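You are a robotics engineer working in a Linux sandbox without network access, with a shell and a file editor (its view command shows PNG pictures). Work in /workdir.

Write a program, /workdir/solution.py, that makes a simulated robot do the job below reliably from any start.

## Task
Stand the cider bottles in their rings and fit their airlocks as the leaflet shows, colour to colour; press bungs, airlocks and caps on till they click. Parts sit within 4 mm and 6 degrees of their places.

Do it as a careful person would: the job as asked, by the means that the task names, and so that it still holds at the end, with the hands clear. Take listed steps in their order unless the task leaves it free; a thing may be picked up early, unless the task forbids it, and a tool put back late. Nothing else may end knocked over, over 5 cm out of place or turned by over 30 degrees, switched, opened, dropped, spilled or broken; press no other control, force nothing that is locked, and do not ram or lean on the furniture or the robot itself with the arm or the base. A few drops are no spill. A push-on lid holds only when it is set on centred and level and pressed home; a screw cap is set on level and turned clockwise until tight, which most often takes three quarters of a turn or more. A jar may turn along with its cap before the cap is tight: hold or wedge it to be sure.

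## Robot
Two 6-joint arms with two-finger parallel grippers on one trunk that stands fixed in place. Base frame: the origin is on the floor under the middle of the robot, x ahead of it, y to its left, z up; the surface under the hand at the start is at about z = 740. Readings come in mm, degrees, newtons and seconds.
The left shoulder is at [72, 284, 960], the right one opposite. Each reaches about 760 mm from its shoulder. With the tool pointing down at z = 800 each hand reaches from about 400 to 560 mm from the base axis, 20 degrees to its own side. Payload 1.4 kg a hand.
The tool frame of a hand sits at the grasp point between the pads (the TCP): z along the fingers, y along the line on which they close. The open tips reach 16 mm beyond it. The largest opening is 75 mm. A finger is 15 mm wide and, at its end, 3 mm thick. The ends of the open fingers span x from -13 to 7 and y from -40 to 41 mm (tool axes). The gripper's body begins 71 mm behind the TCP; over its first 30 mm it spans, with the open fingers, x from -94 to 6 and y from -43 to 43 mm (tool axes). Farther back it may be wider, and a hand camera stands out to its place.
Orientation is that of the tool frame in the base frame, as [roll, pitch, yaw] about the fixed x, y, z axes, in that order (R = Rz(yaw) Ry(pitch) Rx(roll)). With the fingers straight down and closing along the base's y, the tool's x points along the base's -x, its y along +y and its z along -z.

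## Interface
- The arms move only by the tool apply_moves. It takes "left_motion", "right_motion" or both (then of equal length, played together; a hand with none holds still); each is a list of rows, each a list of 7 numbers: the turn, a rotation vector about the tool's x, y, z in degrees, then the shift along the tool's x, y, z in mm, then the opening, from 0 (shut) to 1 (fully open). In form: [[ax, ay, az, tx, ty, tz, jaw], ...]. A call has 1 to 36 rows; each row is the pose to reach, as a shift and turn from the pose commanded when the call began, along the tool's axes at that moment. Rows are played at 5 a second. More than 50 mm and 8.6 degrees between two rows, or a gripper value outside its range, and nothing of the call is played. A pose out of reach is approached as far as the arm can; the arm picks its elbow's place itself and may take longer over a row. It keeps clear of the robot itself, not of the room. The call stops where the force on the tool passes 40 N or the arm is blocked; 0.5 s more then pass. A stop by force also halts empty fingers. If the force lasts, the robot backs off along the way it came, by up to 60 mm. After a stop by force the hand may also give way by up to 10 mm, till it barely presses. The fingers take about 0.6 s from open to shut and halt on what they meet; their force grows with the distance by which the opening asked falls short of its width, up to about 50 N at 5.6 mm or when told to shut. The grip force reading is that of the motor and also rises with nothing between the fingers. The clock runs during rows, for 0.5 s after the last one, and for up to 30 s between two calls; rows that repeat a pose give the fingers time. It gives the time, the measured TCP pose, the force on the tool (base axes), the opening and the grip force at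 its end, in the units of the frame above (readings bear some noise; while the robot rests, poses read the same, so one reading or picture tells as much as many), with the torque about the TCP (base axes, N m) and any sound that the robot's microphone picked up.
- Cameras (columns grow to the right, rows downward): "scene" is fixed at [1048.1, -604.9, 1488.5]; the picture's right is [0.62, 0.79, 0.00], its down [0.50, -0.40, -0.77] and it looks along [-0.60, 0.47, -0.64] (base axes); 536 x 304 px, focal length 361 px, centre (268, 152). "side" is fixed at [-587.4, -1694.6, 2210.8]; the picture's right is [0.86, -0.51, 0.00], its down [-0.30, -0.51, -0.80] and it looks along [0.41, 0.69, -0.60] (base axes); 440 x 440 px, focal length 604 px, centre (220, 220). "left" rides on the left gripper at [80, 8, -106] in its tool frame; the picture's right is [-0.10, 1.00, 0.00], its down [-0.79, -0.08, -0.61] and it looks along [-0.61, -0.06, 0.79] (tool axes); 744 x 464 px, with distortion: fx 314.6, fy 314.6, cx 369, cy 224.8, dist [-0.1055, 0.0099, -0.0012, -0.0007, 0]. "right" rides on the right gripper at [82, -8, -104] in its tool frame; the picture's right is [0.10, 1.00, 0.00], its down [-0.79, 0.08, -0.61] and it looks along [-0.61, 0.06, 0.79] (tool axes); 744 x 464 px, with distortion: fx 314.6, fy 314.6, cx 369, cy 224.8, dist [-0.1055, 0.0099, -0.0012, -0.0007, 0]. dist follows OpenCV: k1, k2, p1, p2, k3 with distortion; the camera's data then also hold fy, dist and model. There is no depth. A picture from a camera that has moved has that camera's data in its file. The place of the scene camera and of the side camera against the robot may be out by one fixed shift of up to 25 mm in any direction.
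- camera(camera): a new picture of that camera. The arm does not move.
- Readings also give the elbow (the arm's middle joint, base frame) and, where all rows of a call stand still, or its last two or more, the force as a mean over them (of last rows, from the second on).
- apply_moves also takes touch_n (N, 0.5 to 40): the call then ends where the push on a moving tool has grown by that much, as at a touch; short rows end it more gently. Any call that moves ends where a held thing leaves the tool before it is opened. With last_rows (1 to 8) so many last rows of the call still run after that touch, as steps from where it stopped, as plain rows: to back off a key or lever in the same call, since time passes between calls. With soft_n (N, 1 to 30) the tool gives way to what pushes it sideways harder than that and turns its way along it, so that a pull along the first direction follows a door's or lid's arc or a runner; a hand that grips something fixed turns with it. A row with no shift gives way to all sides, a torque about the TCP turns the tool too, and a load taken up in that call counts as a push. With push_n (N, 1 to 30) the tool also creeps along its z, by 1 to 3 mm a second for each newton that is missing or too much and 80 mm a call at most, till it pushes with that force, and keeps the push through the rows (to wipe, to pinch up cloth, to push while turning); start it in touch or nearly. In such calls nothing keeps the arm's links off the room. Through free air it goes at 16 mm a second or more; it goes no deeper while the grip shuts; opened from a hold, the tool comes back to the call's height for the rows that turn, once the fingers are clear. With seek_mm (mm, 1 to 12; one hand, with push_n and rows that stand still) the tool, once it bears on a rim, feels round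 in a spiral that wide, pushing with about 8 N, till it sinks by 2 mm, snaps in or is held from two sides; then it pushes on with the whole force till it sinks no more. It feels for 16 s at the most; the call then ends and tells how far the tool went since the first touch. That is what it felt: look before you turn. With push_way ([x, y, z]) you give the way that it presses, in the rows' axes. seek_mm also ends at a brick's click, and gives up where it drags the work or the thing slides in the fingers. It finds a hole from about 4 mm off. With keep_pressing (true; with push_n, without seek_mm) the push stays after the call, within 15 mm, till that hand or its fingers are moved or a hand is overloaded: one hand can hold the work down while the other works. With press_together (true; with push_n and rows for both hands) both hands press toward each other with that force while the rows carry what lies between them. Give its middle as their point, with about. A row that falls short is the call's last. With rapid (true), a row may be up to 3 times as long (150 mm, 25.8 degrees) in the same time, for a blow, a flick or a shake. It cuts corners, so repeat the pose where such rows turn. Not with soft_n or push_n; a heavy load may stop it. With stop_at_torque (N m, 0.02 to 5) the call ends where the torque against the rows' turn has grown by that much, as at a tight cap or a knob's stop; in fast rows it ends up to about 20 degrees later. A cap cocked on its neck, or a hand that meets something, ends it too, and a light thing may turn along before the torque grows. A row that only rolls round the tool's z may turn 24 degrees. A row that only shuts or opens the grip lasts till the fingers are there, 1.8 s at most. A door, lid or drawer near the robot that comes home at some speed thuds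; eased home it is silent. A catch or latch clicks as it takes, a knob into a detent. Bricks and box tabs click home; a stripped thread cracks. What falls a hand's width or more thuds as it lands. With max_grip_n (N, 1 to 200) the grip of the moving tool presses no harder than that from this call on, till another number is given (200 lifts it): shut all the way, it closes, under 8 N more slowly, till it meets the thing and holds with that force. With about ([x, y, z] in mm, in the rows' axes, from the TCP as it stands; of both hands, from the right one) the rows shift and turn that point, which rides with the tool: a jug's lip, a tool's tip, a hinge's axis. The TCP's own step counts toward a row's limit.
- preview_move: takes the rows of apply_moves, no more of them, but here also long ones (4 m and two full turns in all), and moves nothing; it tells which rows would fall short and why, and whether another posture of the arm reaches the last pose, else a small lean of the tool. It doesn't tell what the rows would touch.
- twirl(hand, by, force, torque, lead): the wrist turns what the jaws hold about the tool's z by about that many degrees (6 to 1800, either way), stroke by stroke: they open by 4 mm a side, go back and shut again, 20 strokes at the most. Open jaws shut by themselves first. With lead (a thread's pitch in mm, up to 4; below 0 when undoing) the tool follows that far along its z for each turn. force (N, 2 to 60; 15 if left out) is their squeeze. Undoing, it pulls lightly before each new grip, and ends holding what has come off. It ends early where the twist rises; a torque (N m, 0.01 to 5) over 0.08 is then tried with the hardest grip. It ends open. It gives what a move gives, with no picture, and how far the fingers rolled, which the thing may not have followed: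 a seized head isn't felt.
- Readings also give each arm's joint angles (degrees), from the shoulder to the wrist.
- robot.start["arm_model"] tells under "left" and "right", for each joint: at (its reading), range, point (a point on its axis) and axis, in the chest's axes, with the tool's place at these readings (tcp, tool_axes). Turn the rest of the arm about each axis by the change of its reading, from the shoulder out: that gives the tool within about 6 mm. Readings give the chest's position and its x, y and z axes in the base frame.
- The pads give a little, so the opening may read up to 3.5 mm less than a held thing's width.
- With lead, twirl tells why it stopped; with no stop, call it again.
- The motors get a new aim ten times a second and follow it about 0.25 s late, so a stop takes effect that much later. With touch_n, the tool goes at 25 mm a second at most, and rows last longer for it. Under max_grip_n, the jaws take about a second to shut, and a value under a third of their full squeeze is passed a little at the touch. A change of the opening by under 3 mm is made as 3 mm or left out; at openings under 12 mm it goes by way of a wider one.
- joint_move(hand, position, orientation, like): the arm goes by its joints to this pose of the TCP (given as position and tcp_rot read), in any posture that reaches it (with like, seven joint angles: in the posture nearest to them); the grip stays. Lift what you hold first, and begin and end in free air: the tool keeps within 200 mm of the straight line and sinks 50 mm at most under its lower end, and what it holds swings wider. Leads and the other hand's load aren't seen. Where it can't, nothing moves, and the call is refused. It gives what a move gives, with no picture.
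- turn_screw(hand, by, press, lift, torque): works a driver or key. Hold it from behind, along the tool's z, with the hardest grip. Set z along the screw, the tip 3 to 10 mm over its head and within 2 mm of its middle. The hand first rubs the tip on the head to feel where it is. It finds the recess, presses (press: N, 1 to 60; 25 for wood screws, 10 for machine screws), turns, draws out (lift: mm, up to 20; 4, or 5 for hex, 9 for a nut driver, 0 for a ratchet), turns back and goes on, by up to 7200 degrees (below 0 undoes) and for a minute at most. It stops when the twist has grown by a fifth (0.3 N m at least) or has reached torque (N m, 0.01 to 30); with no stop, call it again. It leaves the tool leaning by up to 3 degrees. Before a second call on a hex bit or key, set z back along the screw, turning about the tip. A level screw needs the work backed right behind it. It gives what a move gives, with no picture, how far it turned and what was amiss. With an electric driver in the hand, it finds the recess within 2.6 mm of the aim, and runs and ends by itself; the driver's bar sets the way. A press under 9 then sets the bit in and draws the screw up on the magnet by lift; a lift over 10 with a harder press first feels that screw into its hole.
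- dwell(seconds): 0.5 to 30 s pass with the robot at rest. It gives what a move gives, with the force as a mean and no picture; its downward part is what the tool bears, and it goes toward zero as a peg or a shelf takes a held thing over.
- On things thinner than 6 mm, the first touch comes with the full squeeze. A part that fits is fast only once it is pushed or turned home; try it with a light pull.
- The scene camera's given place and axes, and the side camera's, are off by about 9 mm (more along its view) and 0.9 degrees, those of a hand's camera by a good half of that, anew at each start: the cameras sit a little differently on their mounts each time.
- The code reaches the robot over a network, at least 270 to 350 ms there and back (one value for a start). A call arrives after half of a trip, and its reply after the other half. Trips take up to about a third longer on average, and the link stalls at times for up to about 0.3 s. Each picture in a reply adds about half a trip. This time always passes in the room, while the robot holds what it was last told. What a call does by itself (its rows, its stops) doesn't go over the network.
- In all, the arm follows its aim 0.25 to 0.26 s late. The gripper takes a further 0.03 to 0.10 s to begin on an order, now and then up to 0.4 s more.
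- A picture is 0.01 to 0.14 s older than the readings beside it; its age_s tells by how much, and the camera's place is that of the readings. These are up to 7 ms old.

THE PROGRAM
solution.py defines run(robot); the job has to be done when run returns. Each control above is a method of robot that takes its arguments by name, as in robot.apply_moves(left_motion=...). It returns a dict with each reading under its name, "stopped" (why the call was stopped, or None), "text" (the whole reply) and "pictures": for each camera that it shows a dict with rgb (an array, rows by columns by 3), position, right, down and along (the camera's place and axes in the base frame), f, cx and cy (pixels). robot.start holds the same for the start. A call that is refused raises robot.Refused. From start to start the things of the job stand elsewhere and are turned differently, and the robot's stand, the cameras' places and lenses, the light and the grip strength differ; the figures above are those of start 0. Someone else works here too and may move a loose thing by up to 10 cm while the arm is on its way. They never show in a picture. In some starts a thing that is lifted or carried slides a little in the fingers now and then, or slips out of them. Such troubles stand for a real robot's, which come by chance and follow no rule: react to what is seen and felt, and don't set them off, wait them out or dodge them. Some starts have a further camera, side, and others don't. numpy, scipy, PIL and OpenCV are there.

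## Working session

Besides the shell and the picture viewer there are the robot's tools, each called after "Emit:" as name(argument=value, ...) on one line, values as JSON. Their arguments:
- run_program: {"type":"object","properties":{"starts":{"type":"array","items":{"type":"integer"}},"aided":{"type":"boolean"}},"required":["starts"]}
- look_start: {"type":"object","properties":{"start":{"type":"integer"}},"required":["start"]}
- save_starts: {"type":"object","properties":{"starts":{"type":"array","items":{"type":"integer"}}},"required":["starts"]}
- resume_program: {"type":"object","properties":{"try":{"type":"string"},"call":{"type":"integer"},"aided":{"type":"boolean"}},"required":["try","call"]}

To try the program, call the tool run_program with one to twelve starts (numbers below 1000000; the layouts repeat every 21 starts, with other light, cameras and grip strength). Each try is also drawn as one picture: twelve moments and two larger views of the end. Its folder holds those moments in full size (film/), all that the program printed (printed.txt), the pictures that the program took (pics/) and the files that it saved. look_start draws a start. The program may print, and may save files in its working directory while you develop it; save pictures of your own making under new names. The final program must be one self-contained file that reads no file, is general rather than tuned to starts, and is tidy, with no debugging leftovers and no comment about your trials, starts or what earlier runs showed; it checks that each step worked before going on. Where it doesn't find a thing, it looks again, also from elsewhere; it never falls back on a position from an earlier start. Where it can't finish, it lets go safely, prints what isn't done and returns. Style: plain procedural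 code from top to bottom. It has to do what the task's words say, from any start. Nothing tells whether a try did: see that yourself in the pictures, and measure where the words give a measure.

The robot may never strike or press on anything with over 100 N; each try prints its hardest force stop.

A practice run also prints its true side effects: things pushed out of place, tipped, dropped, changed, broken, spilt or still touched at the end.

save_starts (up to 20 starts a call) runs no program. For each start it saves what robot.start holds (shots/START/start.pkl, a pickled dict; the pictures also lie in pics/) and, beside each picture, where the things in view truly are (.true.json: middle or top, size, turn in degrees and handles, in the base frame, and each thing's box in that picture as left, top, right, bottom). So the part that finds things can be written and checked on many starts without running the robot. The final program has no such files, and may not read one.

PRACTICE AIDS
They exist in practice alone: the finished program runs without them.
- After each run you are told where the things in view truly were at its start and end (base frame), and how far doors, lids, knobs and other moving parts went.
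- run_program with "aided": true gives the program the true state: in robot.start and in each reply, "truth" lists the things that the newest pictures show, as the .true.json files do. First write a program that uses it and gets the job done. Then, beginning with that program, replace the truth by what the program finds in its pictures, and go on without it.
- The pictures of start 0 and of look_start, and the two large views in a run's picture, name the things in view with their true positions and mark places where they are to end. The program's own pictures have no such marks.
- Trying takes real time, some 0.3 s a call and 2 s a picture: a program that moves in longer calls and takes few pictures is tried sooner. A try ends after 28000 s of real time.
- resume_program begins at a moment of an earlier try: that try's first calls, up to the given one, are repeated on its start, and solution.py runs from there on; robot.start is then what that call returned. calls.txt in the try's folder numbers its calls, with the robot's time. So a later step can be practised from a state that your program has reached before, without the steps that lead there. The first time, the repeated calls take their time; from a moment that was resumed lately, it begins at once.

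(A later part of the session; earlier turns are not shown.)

```bash
cd /workdir && cat src/5_move.py src/6_job.py
```

```text
# ---------------------------------------------------------------- moving

def ask(control, **arguments):
    """Call one of the robot's controls and count the clicks heard."""
    reply = control(**arguments)
    world.clicks += "snap" in str(reply.get("heard"))
    return reply


def tool_pose(arm):
    return true_pose(arm, read_joints(arm))


def readings_for(arm, pose):
    q = inverse(arm, *compose(invert(foot_error(arm)), pose))
    return q - joint_error(arm, q)


def bearing(arm, q, point):
    """How far the soft joints must be commanded beyond q to push down with 1 N at this point."""
    return -COMPLIANCE * np.degrees(jacobian(arm, q, point)[2]) / 1000


def command_for(arm, pose):
    q = readings_for(arm, pose)
    return q + arm.trim - arm.burden * bearing(arm, q, pose[0])


def within_limits(q):
    """Joint angles that come near q, the shoulder and wrist making up for an elbow that can't straighten."""
    excess = max(LIMITS[0, 2] + 0.3 - q[2], 0)
    return np.clip(q + excess * np.array([0, -0.49, 1, -0.51, 0, 0]), LIMITS[0] + 0.3, LIMITS[1] - 0.3)


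def halted(arm, reason):
    """Count the next rows from where the arm has come to rest."""
    arm.trim = np.zeros(6)
    arm.command = command_for(arm, tool_pose(arm))
    raise Setback(reason)


def play(arm, commands, **options):
    """Send joint commands as rows; a call that is stopped or falls short is a setback."""
    rows, last = [], arm.command
    for q in map(within_limits, commands):
        p, R = compose(invert(forward(arm, last)), forward(arm, q))
        count = int(max(norm(p) / 44, norm(angles(R)) / 7.6)) + 1
        rows += [last + (q - last) * (k + 1) / count for k in range(count)]
        last = q
    for k in range(0, len(rows), 36):
        origin = invert(forward(arm, arm.command))
        steps = [compose(origin, forward(arm, q)) for q in rows[k:k + 36]]
        motion = [[*angles(R).tolist(), *p.tolist(), arm.jaw] for p, R in steps]
        reply = ask(world.robot.apply_moves, **{arm.name + "_motion": motion}, **options)
        take_readings(reply)
        arm.command, arm.parked = rows[k:k + 36][-1], False
        if reply["stopped"] or "out of reach" in reply["text"]:
            halted(arm, reply["stopped"] or "out of reach")


def eased(count):
    return (1 - np.cos(np.pi * np.arange(1, count + 1) / count)) / 2


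def glide(arm, pose, step=10):
    """Go straight to a true pose, so many mm a row."""
    start = tool_pose(arm)
    twist = np.r_[pose[0] - start[0], angles(pose[1] @ start[1].T)]
    count = int(max(norm(twist[:3]) / step, norm(twist[3:]) / 4)) + 2
    play(arm, [command_for(arm, moved(start, twist * share)) for share in eased(count)])


def settle(arm, pose, tolerance, tries=3):
    """Work off what the soft joints fall short of a true pose; its height counts half."""
    for _ in range(tries):
        if norm((tool_pose(arm)[0] - pose[0]) * [1, 1, 0.5]) < tolerance:
            break
        arm.trim = np.clip(arm.trim + 0.7 * (readings_for(arm, pose) - read_joints(arm)), -4, 4)
        play(arm, [command_for(arm, pose)])


def travel(arm, pose, *ignored):
    """Go to a true pose round all that is in the way, the other arm having made room."""
    for other in world.arms:
        if other is not arm and not other.parked and not other.load:
            park(other)
    load = arm.load and balls_of(arm.load.kind, arm.load.pose)
    path = find_path(arm, place_of(arm, tool_pose(arm)), place_of(arm, pose), arm.width, scene(*ignored), load,
                     upright=arm.burden > 0)
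    if path is None:
        raise Setback("no free way")
    follow(arm, path)


def follow(arm, path):
    arm.trim = np.zeros(6)
    for a, b in zip(path, path[1:]):
        p, R = poses_at(arm, np.linspace(a, b, 10))
        rows = max(norm(np.diff(p, axis=0)).sum() / 24, sum(norm(angles(A.T @ B)) for A, B in zip(R, R[1:])) / 4.5)
        places = a + eased(int(rows * (1.4 if arm.burden else 1)) + 3)[:, None] * (b - a)
        play(arm, [command_for(arm, pose) for pose in zip(*poses_at(arm, places))])
        if norm(tool_pose(arm)[0] - p[-1]) > 20:
            halted(arm, "the arm is off its course")


def park(arm):
    """Take an arm up and out of the way."""
    start, goal = place_of(arm, tool_pose(arm)), parking(arm)
    path = find_path(arm, start, goal, arm.width, scene())
    follow(arm, [start, start + [0, -20, 60, 0, 0, 0], goal] if path is None else path)
    arm.parked = True


def set_jaws(arm, width, **options):
    arm.jaw = float(np.clip(width / 75, 0, 1))
    play(arm, [arm.command] * 3, **options)


# ---------------------------------------------------------------- looking

# Places from which a hand surveys the table: heading, distance, height, swing and tilt.
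SURVEY = [(45, 260, 1040, 0, 11), (0, 260, 1040, 0, 11), (-45, 280, 1040, 0, 12), (-40, 420, 1060, 0, 27),
          (-10, 420, 1060, 0, 27), (22, 400, 1060, 0, 25), (0, 380, 1040, -50, 30), (-20, 380, 1040, 50, 30)]
MORE_SURVEY = [(85, 280, 1040, 0, 12), (55, 420, 1060, 0, 27), (70, 380, 1040, 50, 30), (-20, 220, 1040, 0, 10)]


def snapshot(arm):
    return make_view(arm, ask(world.robot.camera, camera=arm.name)["pictures"][arm.name])


def views_from(arm, places):
    views = []
    for place in places:
        travel(arm, poses_at(arm, own_side(arm, *place)))
        views.append(snapshot(arm))
    return views


def survey():
    """Map the table with both hand cameras."""
    views = []
    for arm in sorted(world.arms, key=lambda arm: arm.side * arm.reading[0][1]):
        views.append(snapshot(arm))
        park(arm)
    for arm in world.arms:
        views += views_from(arm, SURVEY)
    map_table(views)
    for arm in world.arms:
        missing = [thing for thing in world.things if not thing.pose]
        if missing:
            more = views_from(arm, MORE_SURVEY)
            for view in more:
                study(view)
            for thing in missing:
                locate(thing, more + views)
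    world.table = table_grid()


def search(thing):
    """Look for a thing from one place after another, nearest first to where it was last seen."""
    last = thing.last_seen
    stations = [(arm, place) for arm in world.arms for place in SURVEY + MORE_SURVEY]
    stations.sort(key=lambda s: norm(poses_at(s[0], own_side(s[0], *s[1]) + [0, 90, 0, 0, 0, 0])[0] - last))
    views = []
    for arm, place in stations:
        views += views_from(arm, [place])
        study(views[-1])
        if len(views) % 2 == 0 and locate(thing, views[::-1]):
            return
    raise Setback("not found")


def forget(thing):
    if thing.pose:
        thing.last_seen = tool_pose(thing.holder)[0] if thing.holder else middle_of(thing)
    thing.pose = thing.holder = thing.seat = None


def look(arm, *wanted):
    """Take a picture and follow all things in it, also those that have moved; try harder for the wanted ones."""
    view = snapshot(arm)
    study(view)
    for thing in world.things:
        if thing.pose and thing.holder in (None, arm) and not thing.seen:
            memory, loose = remember(), not (thing.holder or thing.seat or thing.kind == "ring")
            if thing in wanted:
                loosen(thing, [6, 1.5, 6, 5, 15, 5] if thing.holder else
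                       [6, 6, 0, 0, 0, 0] if is_standing(thing.pose) else [6, 6, 2, 4, 4, 15])
                thing.seen = bool(track(view, thing))
            if not thing.seen:
                restore(memory)
                if loose and outline(view, thing, thing.pose).share > 0.6:
                    thing.seen = locate(thing, [view], middle_of(thing))
                if not thing.seen:
                    restore(memory)
                place_camera(view)
                mark_hidden(view)
    return view


# ---------------------------------------------------------------- taking and putting down

def pick(thing, grasp):
    """Take a thing up, checking by eye that it is still there and by touch that it is held."""
    arm = grasp.arm
    planned = goal = compose(ground_frame(thing.pose), grasp.tool)
    arm.jaw = grasp.width / 75
    travel(arm, (goal[0] + STANDOFF * way_back(goal[1], thing.kind), goal[1]))
    for back in (22, 0):
        loosen(thing, [1, 1, 0, 0, 0, 0])
        view = look(arm, thing)
        if not thing.seen and (back or outline(view, thing, thing.pose).share > 0.5):
            forget(thing)
            raise Setback("it is not where it was")
        goal = compose(ground_frame(thing.pose), grasp.tool)
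        if norm(goal[0] - planned[0]) > 10 or norm(angles(goal[1].T @ planned[1])) > 10:
            raise Setback("it has moved")
        glide(arm, (goal[0] + back * way_back(goal[1], thing.kind), goal[1]))
    settle(arm, goal, 0.9)
    miss = compose(invert(tool_pose(arm)), goal)[0]
    if norm(miss) > 5:
        raise Setback("the fingers did not get round it")
    set_jaws(arm, 0, max_grip_n=HOLD[thing.kind][2])
    if abs(arm.width - grasp.girth + 1) > 6:
        set_jaws(arm, grasp.width)
        raise Setback("the fingers missed it")
    assume(thing, (grasp.held[0] + miss * [1, 0, 1], grasp.held[1]), [1, 0.7, 1, 1.5, 3, 1.5], arm)
    thing.squash = np.clip(1 - (arm.width + 1.5) / grasp.girth, 0, 0.15) * (thing.kind == "bung")
    arm.load, arm.burden, thing.seat = thing, BOTTLE_WEIGHT * (thing.kind == "bottle"), None
    glide(arm, (goal[0] + 35 * Z, goal[1]), 6)
    check_load(arm)


def check_load(arm):
    if arm.width < 6:
        raise Setback("it slipped from the fingers")
    loosen(arm.load, [0.3, 0.1, 0.3, 0.3, 0.7, 0.3])


def carrying(arm, foot, axis, R):
    """The tool pose, turned about as R, at which the held thing has this foot and axis."""
    return holding(arm.load.pose, foot, aligning(R @ arm.load.pose[1][:, 2], axis) @ R)


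def let_go(arm, sigma):
    """Open the fingers where the held thing is and draw back."""
    thing, (p, R) = arm.load, tool_pose(arm)
    assume(thing, compose((p, R), thing.pose), sigma)
    if arm.burden:
        arm.burden, arm.trim = 0.0, np.zeros(6)
        glide(arm, (p, R))
    arm.load = None
    set_jaws(arm, arm.width + 20)
    glide(arm, (p + 30 * way_back(R, thing.kind), R))


def foot_of(arm):
    return compose(tool_pose(arm), arm.load.pose)[0]


def put_down(arm, keep_clear=None):
    """Put the held thing on the table where it is easy to take again."""
    thing = arm.load
    look(arm, thing)
    (foot, attitude), R = resting_place(arm, thing, next_base(thing), future(thing.kind, thing), keep_clear)
    travel(arm, carrying(arm, foot + 25 * Z, attitude[:, 2], R))
    check_load(arm)
    look(arm, thing)
    above = carrying(arm, foot + 6 * Z, attitude[:, 2], R)
    glide(arm, above)
    settle(arm, above, 1.5)
    glide(arm, carrying(arm, foot - 2 * Z, attitude[:, 2], R), 3)
    let_go(arm, [1] * 6)
    thing.laid_ready = thing.kind != "bottle"
    assume(thing, (foot, attitude), [3, 3, 0.4, 0.3, 0.3, 0] if is_standing((foot, attitude)) else [4, 4, 1, 2, 2, 5])


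def relay(thing, keep_clear=None, depth=0):
    """Bring a thing to a handy place, first taking away what is in the way."""
    grasp = any_grasp(thing, scene(thing))
    if grasp:
        pick(thing, grasp)
        return put_down(grasp.arm, keep_clear)
    others = sorted((other for other in loose_things() if other is not thing and other.pose),
                    key=lambda other: norm(middle_of(other) - middle_of(thing)))[:7]
    if depth > 1 or not any_grasp(thing, scene(thing, *others)):
        raise Setback("no hand can get at it")
    for other in others[::-1]:
        rest = [kept for kept in others if kept is not other]
        if any_grasp(thing, scene(thing, *rest)):
            others = rest
    relay(min(others, key=lambda other: any_grasp(other, scene(other)) is None), thing, depth + 1)


# ---------------------------------------------------------------- fitting

def loose_things():
    return [thing for thing in world.things if thing.kind in STEPS and not thing.seat]


def seat_for(thing):
    """The ring or bottle on which a part belongs."""
    if thing.kind == "float":
        return next(the("bottle", colour) for colour in COLOURS if "float" not in the("bottle", colour).stack)
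    return the("ring" if thing.kind == "bottle" else "bottle", thing.colour)


def next_base(thing):
    return the("ring", seat_for(thing).colour).pose[0]


def future(kind, thing):
    """The solids that a part of this kind may have to keep clear of when its turn comes."""
    solids = scene(*[other for other in world.things if other.kind in STEPS])
    for colour in COLOURS:
        stack = STEPS[:STEPS.index(kind) + (colour != seat_for(thing).colour)]
        solids += solids_of(the("bottle", colour), the("ring", colour).pose, stack) if stack else []
    return solids


def take_aim(arm, seat, R):
    """Hover over a seat till the picture shows the held part straight above it."""
    height = MOUTH[arm.load.kind] + HOVER
    for _ in range(3):
        over = carrying(arm, on_axis(seat, height), Z, R)
        glide(arm, over)
        check_load(arm)
        look(arm, arm.load, seat)
        if norm(carrying(arm, on_axis(seat, height), Z, R)[0] - over[0]) < 3:
            break
    if not arm.load.seen:
        raise Setback("the held part is not seen")


def dip(arm, seat, R, dodge):
    """Lower the held part a little way into its seat's mouth; tells whether it entered."""
    mouth = on_axis(seat, MOUTH[arm.load.kind]) + dodge
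    close = carrying(arm, mouth + 4 * Z, Z, R)
    glide(arm, close, 5)
    settle(arm, close, 1.0 if arm.load.kind == "float" else 0.6, 5)
    play(arm, [command_for(arm, carrying(arm, mouth - Z * depth, Z, R)) for depth in (0.5, 5)])
    return (mouth - foot_of(arm))[2] > 2


def insert(arm, seat):
    """Set the held part on its seat, aiming by eye and trying afresh where it lands on the rim."""
    thing = arm.load
    kind = thing.kind
    look(arm, thing)
    way = fitting(arm, kind, thing.pose, seat.pose[0], scene(), 2)
    if way is None:
        raise Setback("it lies badly in the fingers")
    R = way[1]
    ahead, left = level(heading(R[:, 1]) - np.array([90, 0]))
    travel(arm, carrying(arm, on_axis(seat, MOUTH[kind] + HOVER) - 30 * ahead, Z, R))
    check_load(arm)
    loosen(seat, [0.7, 0.7, 0, 0, 0, 0])
    look(arm, thing, seat)
    for forth, across in ((0, 0), (0, 0), (-1, 0), (1, 0), (0, 1), (0, -1), (-2, 0), (2, 0)):
        take_aim(arm, seat, R)
        dodge = (forth * ahead + across * left) * (2.5 if kind in ("bottle", "float") else 1.3)
        if dip(arm, seat, R, dodge):
            glide(arm, carrying(arm, on_axis(seat, RELEASE[kind] - 1) + dodge / 2, Z, R), 3)
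            loosen(thing, [1.5, 0.3, 1.5, 1, 4, 1])
            look(arm, thing, seat)
            if (foot_of(arm) - on_axis(seat, RELEASE[kind]))[2] < (MOUTH[kind] - RELEASE[kind]) / 2:
                let_go(arm, [1] * 6)
                thing.seat = seat
                assume(thing, (on_axis(seat, SEAT[kind]), np.eye(3)), [1.5, 1.5, 1, *[LEAN[kind]] * 2, 0])
                return
    raise Setback("it does not go in")


def push_until_click(arm, lever):
    """Push down ever harder at this point of the tool, holding it steady sideways, then ease off."""
    clicks, start, (p, R) = world.clicks, arm.command, arm.reading
    point = p + R @ lever
    J = jacobian(arm, read_joints(arm), point)
    push, steer = bearing(arm, read_joints(arm), point), np.zeros(6)
    for force in np.arange(3, 43, 3):
        play(arm, [start + push * (force - 1.5) + steer, start + push * force + steer])
        if world.clicks > clicks:
            break
        now = arm.reading
        drift = np.r_[(point - now[0] - now[1] @ lever) * [1, 1, 0], angles(R @ now[1].T) / 2]
        steer += 0.7 * np.linalg.lstsq(J, drift, rcond=None)[0]
    play(arm, [start + (arm.command - start) * share for share in np.linspace(0.9, 0, 8)])
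    return world.clicks > clicks


def press(thing, handy):
    """Press a part that sits on its stack till it clicks."""
    kind, bottle = thing.kind, thing.seat
    arm, (p, R), width = pressing(kind, bottle.pose[0], scene(thing, bottle), handy)
    offset = p - bottle.pose[0] - Z * SEAT[kind]
    arm.jaw = width / 75
    travel(arm, (p + Z * PRESS_GAP[kind], R))
    view = look(arm, thing, bottle)
    if not thing.seen and not find_askew(view, thing):
        forget(thing)
        raise Setback("it is not on its bottle")
    if norm(thing.pose[0] - on_axis(bottle, SEAT[kind])) > 6 or between(thing.pose[1][:, 2], Z) > 12:
        thing.seat = None
        raise Setback("it sits askew")
    lean = aligning(Z, thing.pose[1][:, 2])
    goal = compose((thing.pose[0], lean), (offset + Z * 4 * (kind != "airlock"), R))
    glide(arm, goal, 6)
    settle(arm, goal, 1.0)
    if kind == "airlock":
        set_jaws(arm, 0, max_grip_n=35)
    glide(arm, (on_axis(bottle, SEAT[kind]) + offset, R), 2)
    clicked = push_until_click(arm, R.T @ (Z * PRESS[kind][0] - offset))
    if kind == "airlock":
        set_jaws(arm, width)
    glide(arm, (p + Z * PRESS_GAP[kind], R))
    loosen(bottle, [0.7, 0.7, 0, 0, 0, 0])
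    if not clicked:
        raise Setback("no click")


def confirm(thing, arm):
    """Make sure that a part which has been set on its seat is home, and count it to its stack."""
    if thing.kind in PRESS:
        press(thing, arm)
    elif thing.kind == "bottle":
        look(arm, thing)
        if not thing.seen or norm((thing.pose[0] - thing.seat.pose[0])[:2]) > 5:
            forget(thing)
            raise Setback("it does not stand in its ring")
    elif not shows_float(look(arm, thing.seat), thing.seat):
        forget(thing)
        raise Setback("it is not in its cup")
    if thing.kind != "bottle":
        thing.seat.stack.append(thing.kind)
        thing.pose = None
    thing.fitted = True


# ---------------------------------------------------------------- the job

def endangered():
    """A loose part that would be hard to get at once the bottles and their fittings stand in its way."""
    for thing in loose_things():
        if thing.pose and thing.failures < 4 and norm(thing.pose[0] - thing.safe_at) > 5:
            later = any_grasp(thing, future(thing.kind, thing))
            now = later and later.cost > 6 and any_grasp(thing, scene(thing))
            if not later or (now and now.cost < later.cost - 3):
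                return thing
            thing.safe_at = thing.pose[0]


def advance(thing):
    """Take the next step with this part."""
    if thing.seat:
        return confirm(thing, min(world.arms, key=lambda arm: arm.parked))
    if not thing.pose:
        return search(thing)
    seat, solids = seat_for(thing), scene(thing)
    grasp = first_open(thing, direct_grasps(thing, thing.pose, seat.pose[0], solids, solids), solids)
    if grasp:
        pick(thing, grasp)
        insert(grasp.arm, seat)
    else:
        relay(thing)


def recover():
    """After a setback, note what has left the fingers and lift the working hand clear."""
    for arm in world.arms:
        if not arm.parked:
            if arm.load and arm.width < 6:
                forget(arm.load)
                arm.load, arm.burden, arm.trim = None, 0.0, np.zeros(6)
            if not arm.load and arm.jaw == 0:
                set_jaws(arm, arm.width + 20)
            p, R = tool_pose(arm)
            if clearance(arm, p[None], R[None], arm.width, scene())[0] < 15:
                glide(arm, (p + 30 * way_back(R), R))


def attempt(step, thing):
    """Do a step with a thing; a setback counts against that thing."""
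    try:
        step(thing)
    except (Setback, world.robot.Refused) as setback:
        print(f"{thing.colour} {thing.kind}: {setback}")
        thing.failures += 1
        try:
            recover()
        except (Setback, world.robot.Refused) as setback:
            print(f"drawing back: {setback}")


def next_part(kind):
    """The part of this kind to go on with: one that is under way or laid ready, else the one farthest off."""
    parts = [thing for thing in world.things if thing.kind == kind and not thing.fitted]
    return min(parts, default=None, key=lambda thing: (
        not thing.seat, thing.failures // 2, thing.pose is None, not thing.laid_ready,
        -min(norm((thing.pose[0] - arm.base)[:2]) for arm in world.arms) if thing.pose else 0))


def do_step(kind):
    """Fit all three parts of one kind; tells whether that worked."""
    for _ in range(60):
        thing = next_part(kind)
        if thing is None or thing.failures > 8:
            return thing is None
        stray = [arm.load for arm in world.arms if arm.load]
        risky = None if stray or thing.seat else endangered()
        if stray:
            attempt(lambda held: put_down(held.holder), stray[0])
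        elif risky:
            attempt(relay, risky)
        else:
            attempt(advance, thing)
    return False


def run(robot):
    new_world(robot)
    survey()
    for kind in STEPS:
        if not do_step(kind):
            break
    for arm in world.arms:
        if arm.load:
            attempt(lambda held: put_down(held.holder), arm.load)
        park(arm)
    undone = [f"{thing.colour} {thing.kind}" for thing in world.things if thing.kind in STEPS and not thing.fitted]
    print("Not fitted: " + ", ".join(undone) if undone else "All three bottles are fitted.")
```

```bash
cd /workdir && cat dev.py; cat tr.sh; cat mock.py
```

```text
# ======== development wrapper
import pickle as _pk, time as _time, traceback as _tb
_LOG, _TRACE = [], []
def _truth(thing):
    T = [t for t in (world.reply.get("truth") or []) if t["name"].split()[-1] == thing.kind and (thing.colour in ("white", "yellow") or t["name"].startswith(thing.colour))]
    if not T: return ""
    pose = compose(tool_pose(thing.holder), thing.pose) if thing.holder else thing.pose
    if pose is None: return " true%s" % [t["centre"] for t in T]
    c = middle_of(thing, pose); t = min(T, key=lambda t: norm(np.array(t["centre"]) - c))
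    return " est%s t%.0f err%s t%s" % (c.round(1), between(pose[1][:, 2], Z), (c - t["centre"]).round(1), t["tilt"])
def _say(*a): _TRACE.append("%3d %6.1f " % (len(_LOG), world.reply["t"]) + " ".join(map(str, a)))
def _name(t): return t.kind[:3] + "-" + t.colour[0] if hasattr(t, "kind") else t.name if hasattr(t, "name") else ""
_ask = ask
_CAP = [900, 14]
def ask(control, **kw):
    if len(_LOG) >= _CAP[0] or sum("PRINT" in x for x in _TRACE) > _CAP[1]: raise KeyError("dev cap")
    reply = _ask(control, **kw)
    r = dict(reply); world.reply = {**world.reply, **r}
    r["pictures"] = {k: dict(p, rgb=cv2.imencode(".png", np.ascontiguousarray(p["rgb"]), [cv2.IMWRITE_PNG_COMPRESSION, 1])[1]) for k, p in (r.get("pictures") or {}).items()}
    _LOG.append((kw, r))
    if r.get("heard") or r.get("stopped"): _say("   HEARD/STOP", r.get("heard"), r.get("stopped"))
    return reply
def _wrap(name, after=None):
    f = globals()[name]
    def g(*a, **k):
        if not after: _say(name, *[_name(x) for x in a], a[1].info.round() if name == "pick" else "")
        r = f(*a, **k)
        if after: _say("  ", name, after(r, *a))
        return r
    globals()[name] = g
for _n in ("pick", "put_down", "insert", "press", "search", "recover", "survey"): _wrap(_n)
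_fits = {}
_fit = fit
def fit(view, thing, reach=None):
    m = _fit(view, thing, reach); _fits[thing.slot] = m; return m
def _m(t): m = _fits.get(t.slot); return "[%.2f n%d s%.1f]" % (m.score, m.count, m.surprise) if m else "[none]"
_wrap("look", lambda r, arm, *w: " | ".join(_name(t) + ("" if t.seen else " UNSEEN") + _m(t) + _truth(t) for t in w))
_wrap("settle", lambda r, arm, pose, *a: "miss%s trim%s" % ((tool_pose(arm)[0] - pose[0]).round(1), arm.trim.round(1)))
_wrap("dip", lambda r, arm, seat, *a: "%s %s" % (r, (foot_of(arm) - on_axis(seat, MOUTH[arm.load.kind])).round(1)))
_wrap("shows_float", lambda r, v, b: "%s %s" % (r, sample(v.rgb, project(v, on_axis(b, 221) + np.outer([4, 0], unit((b.pose[0] - v.camera[0]) * [1, 1, 0])) - np.outer([0, 25], Z))).round().tolist())); _wrap("find_askew", lambda r, v, t: "%s %s" % (r, _truth(t)))
_wrap("set_jaws", lambda r, arm, *a: "w%.1f f%.1f" % (arm.width, world.reply[arm.name + "_finger_force"]))
_wrap("push_until_click", lambda r, *a: r)
_wrap("locate", lambda r, t, *a: "%s %s %s" % (_name(t), r, _truth(t)))
_print = print
def print(*a): _say("PRINT", *a); _print(*[str(x)[:110] for x in a])
_run = run
def run(robot):
    t0 = _time.process_time(); np.set_printoptions(suppress=True, linewidth=200)
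    start = dict(robot.start, pictures={k: dict(p, rgb=None) for k, p in robot.start["pictures"].items()}); world.reply = robot.start
    try: _run(robot)
    except Exception: _print(_tb.format_exc()[-900:] if 'dev cap' not in _tb.format_exc()[-30:] else 'DEV CAP')
    _print("calls %d pics %d t %.0f cpu %.0f" % (len(_LOG), sum("camera" in k for k, _ in _LOG), world.reply["t"], _time.process_time() - t0))
    open("trace.txt", "w").write("\n".join(_TRACE) + "\n"); _pk.dump((start, _LOG), open("log.pkl", "wb"))
#!/bin/bash
# tr.sh RUNDIRPREFIX from to
awk -v a=$2 -v b=$3 '$1>=a && $1<=b' /workdir/runs/$1*/trace.txt | sed -E 's/ est\[[^]]*\]//g; s/ +/ /g; s/\[ /[/g; s/\. / /g' | cut -c1-170
from off import *
import traceback, top
from scipy.spatial.transform import Rotation as Ro
class Refused(Exception): pass
def mock_run(i,verbose=False):
    global look,survey,search,play
    survey_world(i); rb=world.robot
    arms,things,cov,leaf=pickle.load(open(f'/workdir/maps/{i}.pkl','rb'))
    stats=Record(calls=0,rows=0,pics=0,log=[],worst=99)
    def set_reply(arm,q):
        arm.reading=forward(arm,q)
    def m_play(arm,commands,**o):
        c=np.array(commands); over=max(norm(forward(arm,x)[0]-forward(arm,within_limits(x))[0]) for x in c)
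        if over>4 and not stats.pressing: stats.log.append(f'LIMIT{over:.0f}')
        q=within_limits(c[-1]); arm.command=q; arm.parked=False; stats.calls+=1; stats.rows+=len(c)
        set_reply(arm,q+arm.burden*bearing(arm,q,forward(arm,q)[0]))
        arm.width=arm.jaw*75 if arm.jaw else stats.girth
    stats.pressing=False; stats.girth=34
    def m_look(arm,*w):
        stats.pics+=1
        for t in w: t.seen=True
    def m_survey():
        for a,b in zip(world.arms,arms): a.errors=b.errors
        for arm in world.arms: park(arm)
        for a,b in zip(world.things,things): a.pose=b.pose
        for k,c,p,R in true_things(util.truth(i)):
            if k in('cap','bottle') and the(k,c).pose is None: the(k,c).pose=(p,R)
        world.leaflet=leaf; world.table=table_grid()
    def m_push(arm,lever): stats.calls+=8; stats.rows+=24; return True
    G=globals(); import off
    o_pick,o_put=ORIG['pick'],ORIG['put_down']
    def m_pick(t,g):
        stats.girth=g.girth; stats.log.append(f'{t.kind[:3]}-{t.colour[0]}:{g.arm.name[0]}{g.info[1]:.0f}'+(f'b{g.info[2]:.0f}s{g.info[3]:.0f}h{g.info[4]:.0f}' if g.info[2] or g.info[3] or g.girth==17 else '')+(f'(c{g.cost:.0f})' if g.cost>6 else '')); o_pick(t,g)
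    def m_put(a,k=None):
        stats.log[-1]+='>'
        if len(stats.log)>3 and len(set(stats.log[-3:]))==1:
            pickle.dump((world.arms,world.things,world.cov,world.leaflet,world.table),open(f'/tmp/loop{i}.pkl','wb')); util.sheet([top.top_view()],f'view/loop{i}.png',1); raise KeyboardInterrupt
        o_put(a,k)
    def m_path(arm,a,b,w,S,load=None,upright=False):
        r=ORIG['find_path'](arm,a,b,w,S,load,upright)
        if r is None and not np.allclose(a,parking(arm)):
            stats.log.append(f'NOPATH{a.round()}{b.round()}{clearance(arm,*poses_at(arm,np.array([a,b])),w,S,load).round()}'); pickle.dump((arm,a,b,w,S,load,upright),open(f'/tmp/path{i}.pkl','wb')); raise KeyboardInterrupt
        return r
    off.find_path=m_path
    def m_print(*a): stats.log.append('['+' '.join(map(str,a))+']')
    off.__dict__.update(play=m_play,shows_float=lambda *a:True,look=m_look,survey=m_survey,push_until_click=m_push,pick=m_pick,put_down=m_put,print=m_print)
    t0=time.time()
    try: off.run(rb)
    except KeyboardInterrupt: pass
    except Exception: traceback.print_exc()
    print(f'L{i}',' '.join(stats.log[:70]).replace('[All three bottles are fitted.]','OK'),f'| {stats.calls}c {stats.rows}r {stats.pics}p {time.time()-t0:.0f}s',flush=True)
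ORIG=dict(find_path=find_path,pick=pick,put_down=put_down)
for i in map(int,sys.argv[1:]): mock_run(i)
```

Emit:
run_program(starts=[128,129,131,132,133,135,136,137], aided=true)

```text
start 128: the program ran to its end; ended at 1473 s after 741 calls; force stops 0; side effects: none; picture: runs/025_start128/film.png
truly, at the start (base frame, mm): red trial bottle middle [652.0, 566.0, 812.0], turned 3.0 degrees; airlock float middle [710.0, 194.0, 762.0], turned 17.0 degrees; green trial bottle middle [315.0, 297.0, 812.0], turned -94.0 degrees; airlock float middle [415.0, 122.0, 762.0], turned -8.0 degrees; blue trial bottle middle [375.0, 572.0, 812.0], turned -60.0 degrees; airlock float middle [585.0, 269.0, 762.0], turned -3.0 degrees; red bung middle [609.0, -137.0, 753.0], turned -59.0 degrees; red airlock middle [635.0, 155.0, 757.0], turned -158.0 degrees; red airlock cap middle [327.0, 11.0, 747.0], turned 59.0 degrees; green bung middle [443.0, -168.0, 753.0], turned -64.0 degrees; green airlock middle [638.0, -220.0, 757.0], turned -63.0 degrees; green airlock cap middle [320.0, 140.0, 747.0], turned -121.0 degrees; blue bung middle [489.0, -104.0, 753.0], turned 65.0 degrees; blue airlock middle [409.0, 203.0, 757.0], turned -126.0 degrees; blue airlock cap middle [645.0, 331.0, 747.0], turned 136.0 degrees; airlock rack middle [610.0, 0.0, 755.0], turned -90.0 degrees
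truly, at the end (base frame, mm): red trial bottle middle [501.0, 400.0, 832.0], turned -9.0 degrees; airlock float middle [710.0, 194.0, 762.0], turned 17.0 degrees; green trial bottle middle [499.0, 299.0, 832.0], turned -114.0 degrees; airlock float middle [499.0, 299.0, 959.0], turned 19.0 degrees; blue trial bottle middle [500.0, 200.0, 832.0], turned -114.0 degrees; airlock float middle [498.0, 400.0, 959.0], turned 13.0 degrees; red bung middle [501.0, 400.0, 906.0], turned -12.0 degrees; red airlock middle [501.0, 400.0, 944.0], turned -150.0 degrees; red airlock cap middle [327.0, 11.0, 747.0], turned 59.0 degrees; green bung middle [499.0, 299.0, 906.0], turned -16.0 degrees; green airlock middle [499.0, 299.0, 944.0], turned -167.0 degrees; green airlock cap middle [320.0, 140.0, 747.0], turned -121.0 degrees; blue bung middle [500.0, 200.0, 906.0], turned 86.0 degrees; blue airlock middle [500.0, 200.0, 944.0], turned -172.0 degrees; blue airlock cap middle [359.0, 452.0, 747.0], turned 160.0 degrees
red airlock: it has moved
green airlock: it lies badly in the fingers
green airlock: it does not go in
white float: not found
white float: no hand can get at it
white float: no hand can get at it
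white float: no hand can get at it
white float: no hand can get at it
white float: no hand can get at it
white float: no hand can get at it
white float: no hand can get at it
white float: no hand can get at it
Not fitted: red cap, green cap, blue cap, white float
calls 741 pics 186 t 1473 cpu 109

start 129: the program ran to its end; ended at 1050 s after 618 calls; force stops 0; side effects: cider float green is still touched; picture: runs/025_start129/film.png
truly, at the start (base frame, mm): red trial bottle middle [318.0, 293.0, 812.0], turned 141.0 degrees; airlock float middle [376.0, -337.0, 762.0], turned -30.0 degrees; green trial bottle middle [598.0, 430.0, 812.0], turned -20.0 degrees; airlock float middle [379.0, 189.0, 762.0], turned -4.0 degrees; blue trial bottle middle [440.0, 383.0, 812.0], turned 132.0 degrees; airlock float middle [368.0, -383.0, 762.0], turned 164.0 degrees; red bung middle [713.0, -319.0, 753.0], turned -15.0 degrees; red airlock middle [475.0, -441.0, 757.0], turned -128.0 degrees; red airlock cap middle [547.0, -342.0, 747.0], turned -136.0 degrees; green bung middle [625.0, -393.0, 753.0], turned 76.0 degrees; green airlock middle [637.0, 56.0, 757.0], turned 70.0 degrees; green airlock cap middle [314.0, -169.0, 747.0], turned -105.0 degrees; blue bung middle [369.0, -33.0, 753.0], turned -147.0 degrees; blue airlock middle [707.0, -170.0, 757.0], turned -88.0 degrees; blue airlock cap middle [666.0, -63.0, 747.0], turned -104.0 degrees; airlock rack middle [610.0, -200.0, 755.0], turned -90.0 degrees
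truly, at the end (base frame, mm): red trial bottle middle [499.0, 200.0, 832.0], turned 116.0 degrees; airlock float middle [376.0, -337.0, 762.0], turned -30.0 degrees; green trial bottle middle [499.0, 101.0, 832.0], turned -58.0 degrees; airlock float middle [446.0, 214.0, 1021.0], turned 5.0 degrees; blue trial bottle middle [499.0, 1.0, 832.0], turned 83.0 degrees; airlock float middle [368.0, -383.0, 762.0], turned 164.0 degrees; red bung middle [499.0, 200.0, 906.0], turned 81.0 degrees; red airlock middle [499.0, 200.0, 944.0], turned 170.0 degrees; red airlock cap middle [547.0, -342.0, 747.0], turned -136.0 degrees; green bung middle [499.0, 101.0, 906.0], turned 126.0 degrees; green airlock middle [499.0, 101.0, 944.0], turned 153.0 degrees; green airlock cap middle [314.0, -169.0, 747.0], turned -105.0 degrees; blue bung middle [499.0, 1.0, 906.0], turned -143.0 degrees; blue airlock middle [499.0, 1.0, 944.0], turned -112.0 degrees; blue airlock cap middle [666.0, -63.0, 747.0], turned -104.0 degrees
white float: it does not go in
white float: no free place to put it down
white float: no free place to put it down
white float: no free place to put it down
white float: no free place to put it down
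white float: no free place to put it down
white float: no free place to put it down
white float: no free place to put it down
white float: no free place to put it down
white float: no free place to put it down
white float: no free place to put it down
white float: no free place to put it down
white float: no free place to put it down
white float: no free place to put it down
white float: no free place to put it down
DEV CAP
calls 618 pics 140 t 1041 cpu 62

start 131: the program ran to its end; ended at 1394 s after 660 calls; force stops 0; side effects: none; picture: runs/025_start131/film.png
truly, at the start (base frame, mm): red trial bottle middle [421.0, 658.0, 812.0], turned 15.0 degrees; airlock float middle [536.0, 342.0, 762.0], turned -152.0 degrees; green trial bottle middle [555.0, 433.0, 812.0], turned -175.0 degrees; airlock float middle [721.0, -133.0, 762.0], turned -161.0 degrees; blue trial bottle middle [439.0, 491.0, 812.0], turned 1.0 degrees; airlock float middle [300.0, 118.0, 762.0], turned 156.0 degrees; red bung middle [735.0, -84.0, 753.0], turned -80.0 degrees; red airlock middle [620.0, -95.0, 757.0], turned 9.0 degrees; red airlock cap middle [559.0, -305.0, 747.0], turned -27.0 degrees; green bung middle [500.0, -180.0, 753.0], turned 57.0 degrees; green airlock middle [531.0, 110.0, 757.0], turned -131.0 degrees; green airlock cap middle [413.0, -134.0, 747.0], turned 85.0 degrees; blue bung middle [324.0, -59.0, 753.0], turned -131.0 degrees; blue airlock middle [639.0, 232.0, 757.0], turned 22.0 degrees; blue airlock cap middle [271.0, -152.0, 747.0], turned 92.0 degrees
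truly, at the end (base frame, mm): red trial bottle middle [451.0, 350.0, 832.0], turned -23.0 degrees; airlock float middle [453.0, 350.0, 959.0], turned 142.0 degrees; green trial bottle middle [451.0, 249.0, 832.0], turned 157.0 degrees; airlock float middle [685.0, -133.0, 751.0], turned -93.0 degrees; blue trial bottle middle [449.0, 149.0, 832.0], turned -47.0 degrees; airlock float middle [452.0, 250.0, 959.0], turned 178.0 degrees; red bung middle [451.0, 350.0, 906.0], turned -108.0 degrees; red airlock middle [451.0, 350.0, 944.0], turned 179.0 degrees; red airlock cap middle [559.0, -305.0, 747.0], turned -27.0 degrees; green bung middle [451.0, 249.0, 906.0], turned 89.0 degrees; green airlock middle [451.0, 249.0, 944.0], turned -154.0 degrees; green airlock cap middle [413.0, -134.0, 747.0], turned 85.0 degrees; blue bung middle [449.0, 149.0, 906.0], turned -96.0 degrees; blue airlock middle [449.0, 149.0, 944.0], turned 170.0 degrees; blue airlock cap middle [271.0, -152.0, 747.0], turned 92.0 degrees
red bung: stopped in row 7 (right hand): the held thing left the tool; the commanded pose is now the measured 
white float: it is not where it was
white float: not found
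white float: it is not where it was
white float: not found
white float: no hand can get at it
white float: no hand can get at it
white float: no hand can get at it
white float: no hand can get at it
white float: no hand can get at it
Not fitted: red cap, green cap, blue cap, white float
calls 660 pics 178 t 1394 cpu 110

start 132: the program ran to its end; ended at 1454 s after 615 calls; force stops 2, the hardest at 40 N; side effects: none; picture: runs/025_start132/film.png
truly, at the start (base frame, mm): red trial bottle middle [300.0, 390.0, 812.0], turned -46.0 degrees; airlock float middle [599.0, 64.0, 762.0], turned -158.0 degrees; green trial bottle middle [401.0, 257.0, 812.0], turned 152.0 degrees; airlock float middle [691.0, -13.0, 762.0], turned 84.0 degrees; blue trial bottle middle [698.0, 323.0, 812.0], turned 107.0 degrees; airlock float middle [610.0, -109.0, 762.0], turned 139.0 degrees; red bung middle [452.0, -256.0, 753.0], turned -89.0 degrees; red airlock middle [652.0, -178.0, 757.0], turned -95.0 degrees; red airlock cap middle [518.0, -227.0, 747.0], turned -147.0 degrees; green bung middle [556.0, -467.0, 753.0], turned -137.0 degrees; green airlock middle [502.0, -369.0, 757.0], turned 85.0 degrees; green airlock cap middle [460.0, -497.0, 747.0], turned 53.0 degrees; blue bung middle [442.0, -347.0, 753.0], turned -4.0 degrees; blue airlock middle [689.0, -285.0, 757.0], turned -83.0 degrees; blue airlock cap middle [299.0, -242.0, 747.0], turned 108.0 degrees; airlock rack middle [598.0, -297.0, 755.0], turned -90.0 degrees
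truly, at the end (base frame, mm): red trial bottle middle [500.0, 98.0, 832.0], turned -113.0 degrees; airlock float middle [599.0, 64.0, 762.0], turned -158.0 degrees; green trial bottle middle [501.0, 0.0, 832.0], turned 121.0 degrees; airlock float middle [346.0, 110.0, 762.0], turned 117.0 degrees; blue trial bottle middle [500.0, -101.0, 832.0], turned 62.0 degrees; airlock float middle [610.0, -109.0, 762.0], turned 139.0 degrees; red bung middle [500.0, 98.0, 906.0], turned -54.0 degrees; red airlock middle [652.0, -178.0, 757.0], turned -95.0 degrees; red airlock cap middle [518.0, -227.0, 747.0], turned -147.0 degrees; green bung middle [501.0, 0.0, 906.0], turned -86.0 degrees; green airlock middle [502.0, -369.0, 757.0], turned 85.0 degrees; green airlock cap middle [460.0, -497.0, 747.0], turned 53.0 degrees; blue bung middle [398.0, -423.0, 756.0], turned -28.0 degrees; blue airlock middle [689.0, -285.0, 757.0], turned -83.0 degrees; blue airlock cap middle [299.0, -242.0, 747.0], turned 108.0 degrees
white float: stopped in row 2 (right hand): the force on the tool passed its limit at 40 N (the readings are f
white float: stopped in row 1 (right hand): the force on the tool passed its limit at 40 N (the readings are f
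blue bung: it has moved
blue bung: it is not where it was
blue bung: not found
blue bung: not found
blue bung: not found
blue bung: not found
blue bung: not found
blue bung: not found
blue bung: not found
Not fitted: blue bung, red cap, green cap, blue cap, red airlock, green airlock, blue airlock, white float, wh
calls 615 pics 231 t 1454 cpu 99

start 133: the program ran to its end; ended at 1395 s after 715 calls; force stops 2, the hardest at 40 N; side effects: none; picture: runs/025_start133/film.png
truly, at the start (base frame, mm): red trial bottle middle [254.0, 376.0, 812.0], turned 31.0 degrees; airlock float middle [604.0, -92.0, 762.0], turned -86.0 degrees; green trial bottle middle [430.0, 594.0, 812.0], turned -20.0 degrees; airlock float middle [556.0, 168.0, 762.0], turned 19.0 degrees; blue trial bottle middle [586.0, 613.0, 812.0], turned -75.0 degrees; airlock float middle [474.0, 174.0, 762.0], turned 59.0 degrees; red bung middle [401.0, -42.0, 753.0], turned 84.0 degrees; red airlock middle [432.0, 13.0, 757.0], turned -82.0 degrees; red airlock cap middle [628.0, -162.0, 747.0], turned 27.0 degrees; green bung middle [543.0, -220.0, 753.0], turned 33.0 degrees; green airlock middle [612.0, -4.0, 757.0], turned -33.0 degrees; green airlock cap middle [341.0, 30.0, 747.0], turned -33.0 degrees; blue bung middle [688.0, -75.0, 753.0], turned 176.0 degrees; blue airlock middle [642.0, 153.0, 757.0], turned 104.0 degrees; blue airlock cap middle [580.0, 283.0, 747.0], turned 23.0 degrees; airlock rack middle [547.0, 46.0, 755.0], turned -86.0 degrees
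truly, at the end (base frame, mm): red trial bottle middle [448.0, 449.0, 832.0], turned 0.0 degrees; airlock float middle [450.0, 247.0, 959.0], turned -68.0 degrees; green trial bottle middle [450.0, 351.0, 832.0], turned -51.0 degrees; airlock float middle [447.0, 449.0, 959.0], turned 116.0 degrees; blue trial bottle middle [449.0, 250.0, 832.0], turned -114.0 degrees; airlock float middle [449.0, 349.0, 959.0], turned 23.0 degrees; red bung middle [448.0, 449.0, 906.0], turned 162.0 degrees; red airlock middle [448.0, 449.0, 944.0], turned 99.0 degrees; red airlock cap middle [628.0, -162.0, 747.0], turned 27.0 degrees; green bung middle [450.0, 351.0, 906.0], turned 88.0 degrees; green airlock middle [450.0, 351.0, 944.0], turned -70.0 degrees; green airlock cap middle [341.0, 30.0, 747.0], turned -33.0 degrees; blue bung middle [449.0, 250.0, 906.0], turned -126.0 degrees; blue airlock middle [449.0, 250.0, 944.0], turned 165.0 degrees; blue airlock cap middle [580.0, 283.0, 747.0], turned 23.0 degrees
green airlock: stopped in row 4 (right hand): the force on the tool passed its limit at 40 N (the readings are
green airlock: it has moved
blue airlock: stopped in row 1 (left hand): the force on the tool passed its limit at 40 N (the readings are f
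white float: it does not go in
white float: it has moved
white float: it is not in its cup
white float: not found
white float: no hand can get at it
white float: no hand can get at it
white float: no hand can get at it
white float: no hand can get at it
white float: no hand can get at it
Not fitted: red cap, green cap, blue cap, white float
calls 715 pics 169 t 1395 cpu 96

start 135: the program ran to its end; ended at 1478 s after 713 calls; force stops 0; side effects: none; picture: runs/025_start135/film.png
truly, at the start (base frame, mm): red trial bottle middle [308.0, 357.0, 812.0], turned 43.0 degrees; airlock float middle [593.0, 228.0, 762.0], turned -39.0 degrees; green trial bottle middle [421.0, 272.0, 812.0], turned -125.0 degrees; airlock float middle [595.0, -16.0, 762.0], turned 85.0 degrees; blue trial bottle middle [365.0, 156.0, 812.0], turned -176.0 degrees; airlock float middle [710.0, -34.0, 762.0], turned 113.0 degrees; red bung middle [542.0, -431.0, 753.0], turned -129.0 degrees; red airlock middle [469.0, -431.0, 757.0], turned -168.0 degrees; red airlock cap middle [434.0, -288.0, 747.0], turned 81.0 degrees; green bung middle [683.0, -269.0, 753.0], turned -126.0 degrees; green airlock middle [552.0, -303.0, 757.0], turned 151.0 degrees; green airlock cap middle [359.0, 38.0, 747.0], turned -154.0 degrees; blue bung middle [678.0, 39.0, 753.0], turned 162.0 degrees; blue airlock middle [426.0, -196.0, 757.0], turned -142.0 degrees; blue airlock cap middle [282.0, -67.0, 747.0], turned -26.0 degrees
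truly, at the end (base frame, mm): red trial bottle middle [499.0, 200.0, 832.0], turned 0.0 degrees; airlock float middle [500.0, 101.0, 959.0], turned -3.0 degrees; green trial bottle middle [500.0, 99.0, 832.0], turned -146.0 degrees; airlock float middle [497.0, 202.0, 959.0], turned 108.0 degrees; blue trial bottle middle [500.0, -1.0, 832.0], turned 163.0 degrees; airlock float middle [498.0, 0.0, 959.0], turned 141.0 degrees; red bung middle [499.0, 200.0, 906.0], turned -35.0 degrees; red airlock middle [499.0, 200.0, 944.0], turned -160.0 degrees; red airlock cap middle [434.0, -288.0, 747.0], turned 81.0 degrees; green bung middle [500.0, 99.0, 906.0], turned -77.0 degrees; green airlock middle [500.0, 99.0, 944.0], turned 157.0 degrees; green airlock cap middle [359.0, 38.0, 747.0], turned -154.0 degrees; blue bung middle [500.0, -1.0, 906.0], turned -172.0 degrees; blue airlock middle [500.0, -1.0, 944.0], turned -143.0 degrees; blue airlock cap middle [282.0, -67.0, 747.0], turned -26.0 degrees
red airlock: the arm is off its course
red airlock: the arm is off its course
white float: stopped in row 1 (right hand): the arm was blocked (forearm on something outside); the commanded 
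white float: no free place to put it down
white float: no free place to put it down
white float: no free place to put it down
white float: no free place to put it down
white float: it is not in its cup
white float: the arm is off its course
white float: it has moved
white float: it is not where it was
Not fitted: red cap, green cap, blue cap, white float
calls 713 pics 174 t 1478 cpu 101

start 136: the program ran to its end; ended at 1273 s after 734 calls; force stops 0; side effects: none; picture: runs/025_start136/film.png
truly, at the start (base frame, mm): red trial bottle middle [333.0, 676.0, 812.0], turned -108.0 degrees; airlock float middle [332.0, 320.0, 762.0], turned 8.0 degrees; green trial bottle middle [521.0, 682.0, 812.0], turned 90.0 degrees; airlock float middle [273.0, 175.0, 762.0], turned -177.0 degrees; blue trial bottle middle [623.0, 442.0, 812.0], turned 102.0 degrees; airlock float middle [583.0, 215.0, 762.0], turned -74.0 degrees; red bung middle [652.0, -16.0, 753.0], turned 48.0 degrees; red airlock middle [629.0, 103.0, 757.0], turned -27.0 degrees; red airlock cap middle [356.0, 122.0, 747.0], turned 38.0 degrees; green bung middle [629.0, 162.0, 753.0], turned -30.0 degrees; green airlock middle [557.0, 361.0, 757.0], turned -39.0 degrees; green airlock cap middle [249.0, -48.0, 747.0], turned 126.0 degrees; blue bung middle [366.0, -181.0, 753.0], turned -82.0 degrees; blue airlock middle [526.0, 173.0, 757.0], turned -76.0 degrees; blue airlock cap middle [474.0, -177.0, 747.0], turned 94.0 degrees; airlock rack middle [560.0, 50.0, 755.0], turned -90.0 degrees
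truly, at the end (base frame, mm): red trial bottle middle [449.0, 449.0, 832.0], turned -141.0 degrees; airlock float middle [449.0, 349.0, 959.0], turned 9.0 degrees; green trial bottle middle [451.0, 349.0, 832.0], turned 58.0 degrees; airlock float middle [451.0, 249.0, 959.0], turned -113.0 degrees; blue trial bottle middle [450.0, 249.0, 832.0], turned 82.0 degrees; airlock float middle [449.0, 449.0, 959.0], turned -70.0 degrees; red bung middle [449.0, 449.0, 906.0], turned 88.0 degrees; red airlock middle [449.0, 449.0, 944.0], turned -66.0 degrees; red airlock cap middle [449.0, 449.0, 983.0], turned 91.0 degrees; green bung middle [451.0, 349.0, 906.0], turned 36.0 degrees; green airlock middle [451.0, 349.0, 944.0], turned 64.0 degrees; green airlock cap middle [451.0, 349.0, 983.0], turned -155.0 degrees; blue bung middle [450.0, 249.0, 906.0], turned -30.0 degrees; blue airlock middle [450.0, 249.0, 944.0], turned -89.0 degrees; blue airlock cap middle [450.0, 249.0, 983.0], turned 139.0 degrees
red airlock: no hand can get at it
red airlock: no hand can get at it
red airlock: no hand can get at it
red airlock: no hand can get at it
blue cap: it does not go in
red cap: it sits askew
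All three bottles are fitted.
calls 734 pics 164 t 1272 cpu 79

start 137: the program ran to its end; ended at 1112 s after 661 calls; force stops 0; side effects: none; picture: runs/025_start137/film.png
truly, at the start (base frame, mm): red trial bottle middle [500.0, 321.0, 812.0], turned 119.0 degrees; airlock float middle [456.0, -482.0, 762.0], turned 139.0 degrees; green trial bottle middle [604.0, 411.0, 812.0], turned -73.0 degrees; airlock float middle [342.0, -225.0, 762.0], turned 5.0 degrees; blue trial bottle middle [681.0, 137.0, 812.0], turned -54.0 degrees; airlock float middle [320.0, -400.0, 762.0], turned -173.0 degrees; red bung middle [754.0, -285.0, 753.0], turned 109.0 degrees; red airlock middle [483.0, -361.0, 757.0], turned -176.0 degrees; red airlock cap middle [451.0, -229.0, 747.0], turned -177.0 degrees; green bung middle [566.0, -329.0, 753.0], turned 58.0 degrees; green airlock middle [619.0, -227.0, 757.0], turned -5.0 degrees; green airlock cap middle [509.0, -557.0, 747.0], turned -62.0 degrees; blue bung middle [539.0, -268.0, 753.0], turned -8.0 degrees; blue airlock middle [367.0, -424.0, 757.0], turned -100.0 degrees; blue airlock cap middle [676.0, -194.0, 747.0], turned 58.0 degrees; airlock rack middle [660.0, -350.0, 755.0], turned -90.0 degrees
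truly, at the end (base frame, mm): red trial bottle middle [550.0, 49.0, 832.0], turned 89.0 degrees; airlock float middle [551.0, 50.0, 959.0], turned -130.0 degrees; green trial bottle middle [550.0, -52.0, 832.0], turned -120.0 degrees; airlock float middle [551.0, -53.0, 959.0], turned 3.0 degrees; blue trial bottle middle [550.0, -150.0, 832.0], turned -108.0 degrees; airlock float middle [551.0, -149.0, 959.0], turned -112.0 degrees; red bung middle [550.0, 49.0, 906.0], turned 148.0 degrees; red airlock middle [550.0, 49.0, 944.0], turned 99.0 degrees; red airlock cap middle [550.0, 49.0, 983.0], turned -151.0 degrees; green bung middle [550.0, -52.0, 906.0], turned 95.0 degrees; green airlock middle [550.0, -52.0, 944.0], turned -141.0 degrees; green airlock cap middle [550.0, -52.0, 983.0], turned -4.0 degrees; blue bung middle [550.0, -150.0, 906.0], turned 3.0 degrees; blue airlock middle [550.0, -150.0, 944.0], turned -158.0 degrees; blue airlock cap middle [550.0, -150.0, 983.0], turned 56.0 degrees
red airlock: it has moved
All three bottles are fitted.
calls 661 pics 143 t 1112 cpu 59
```

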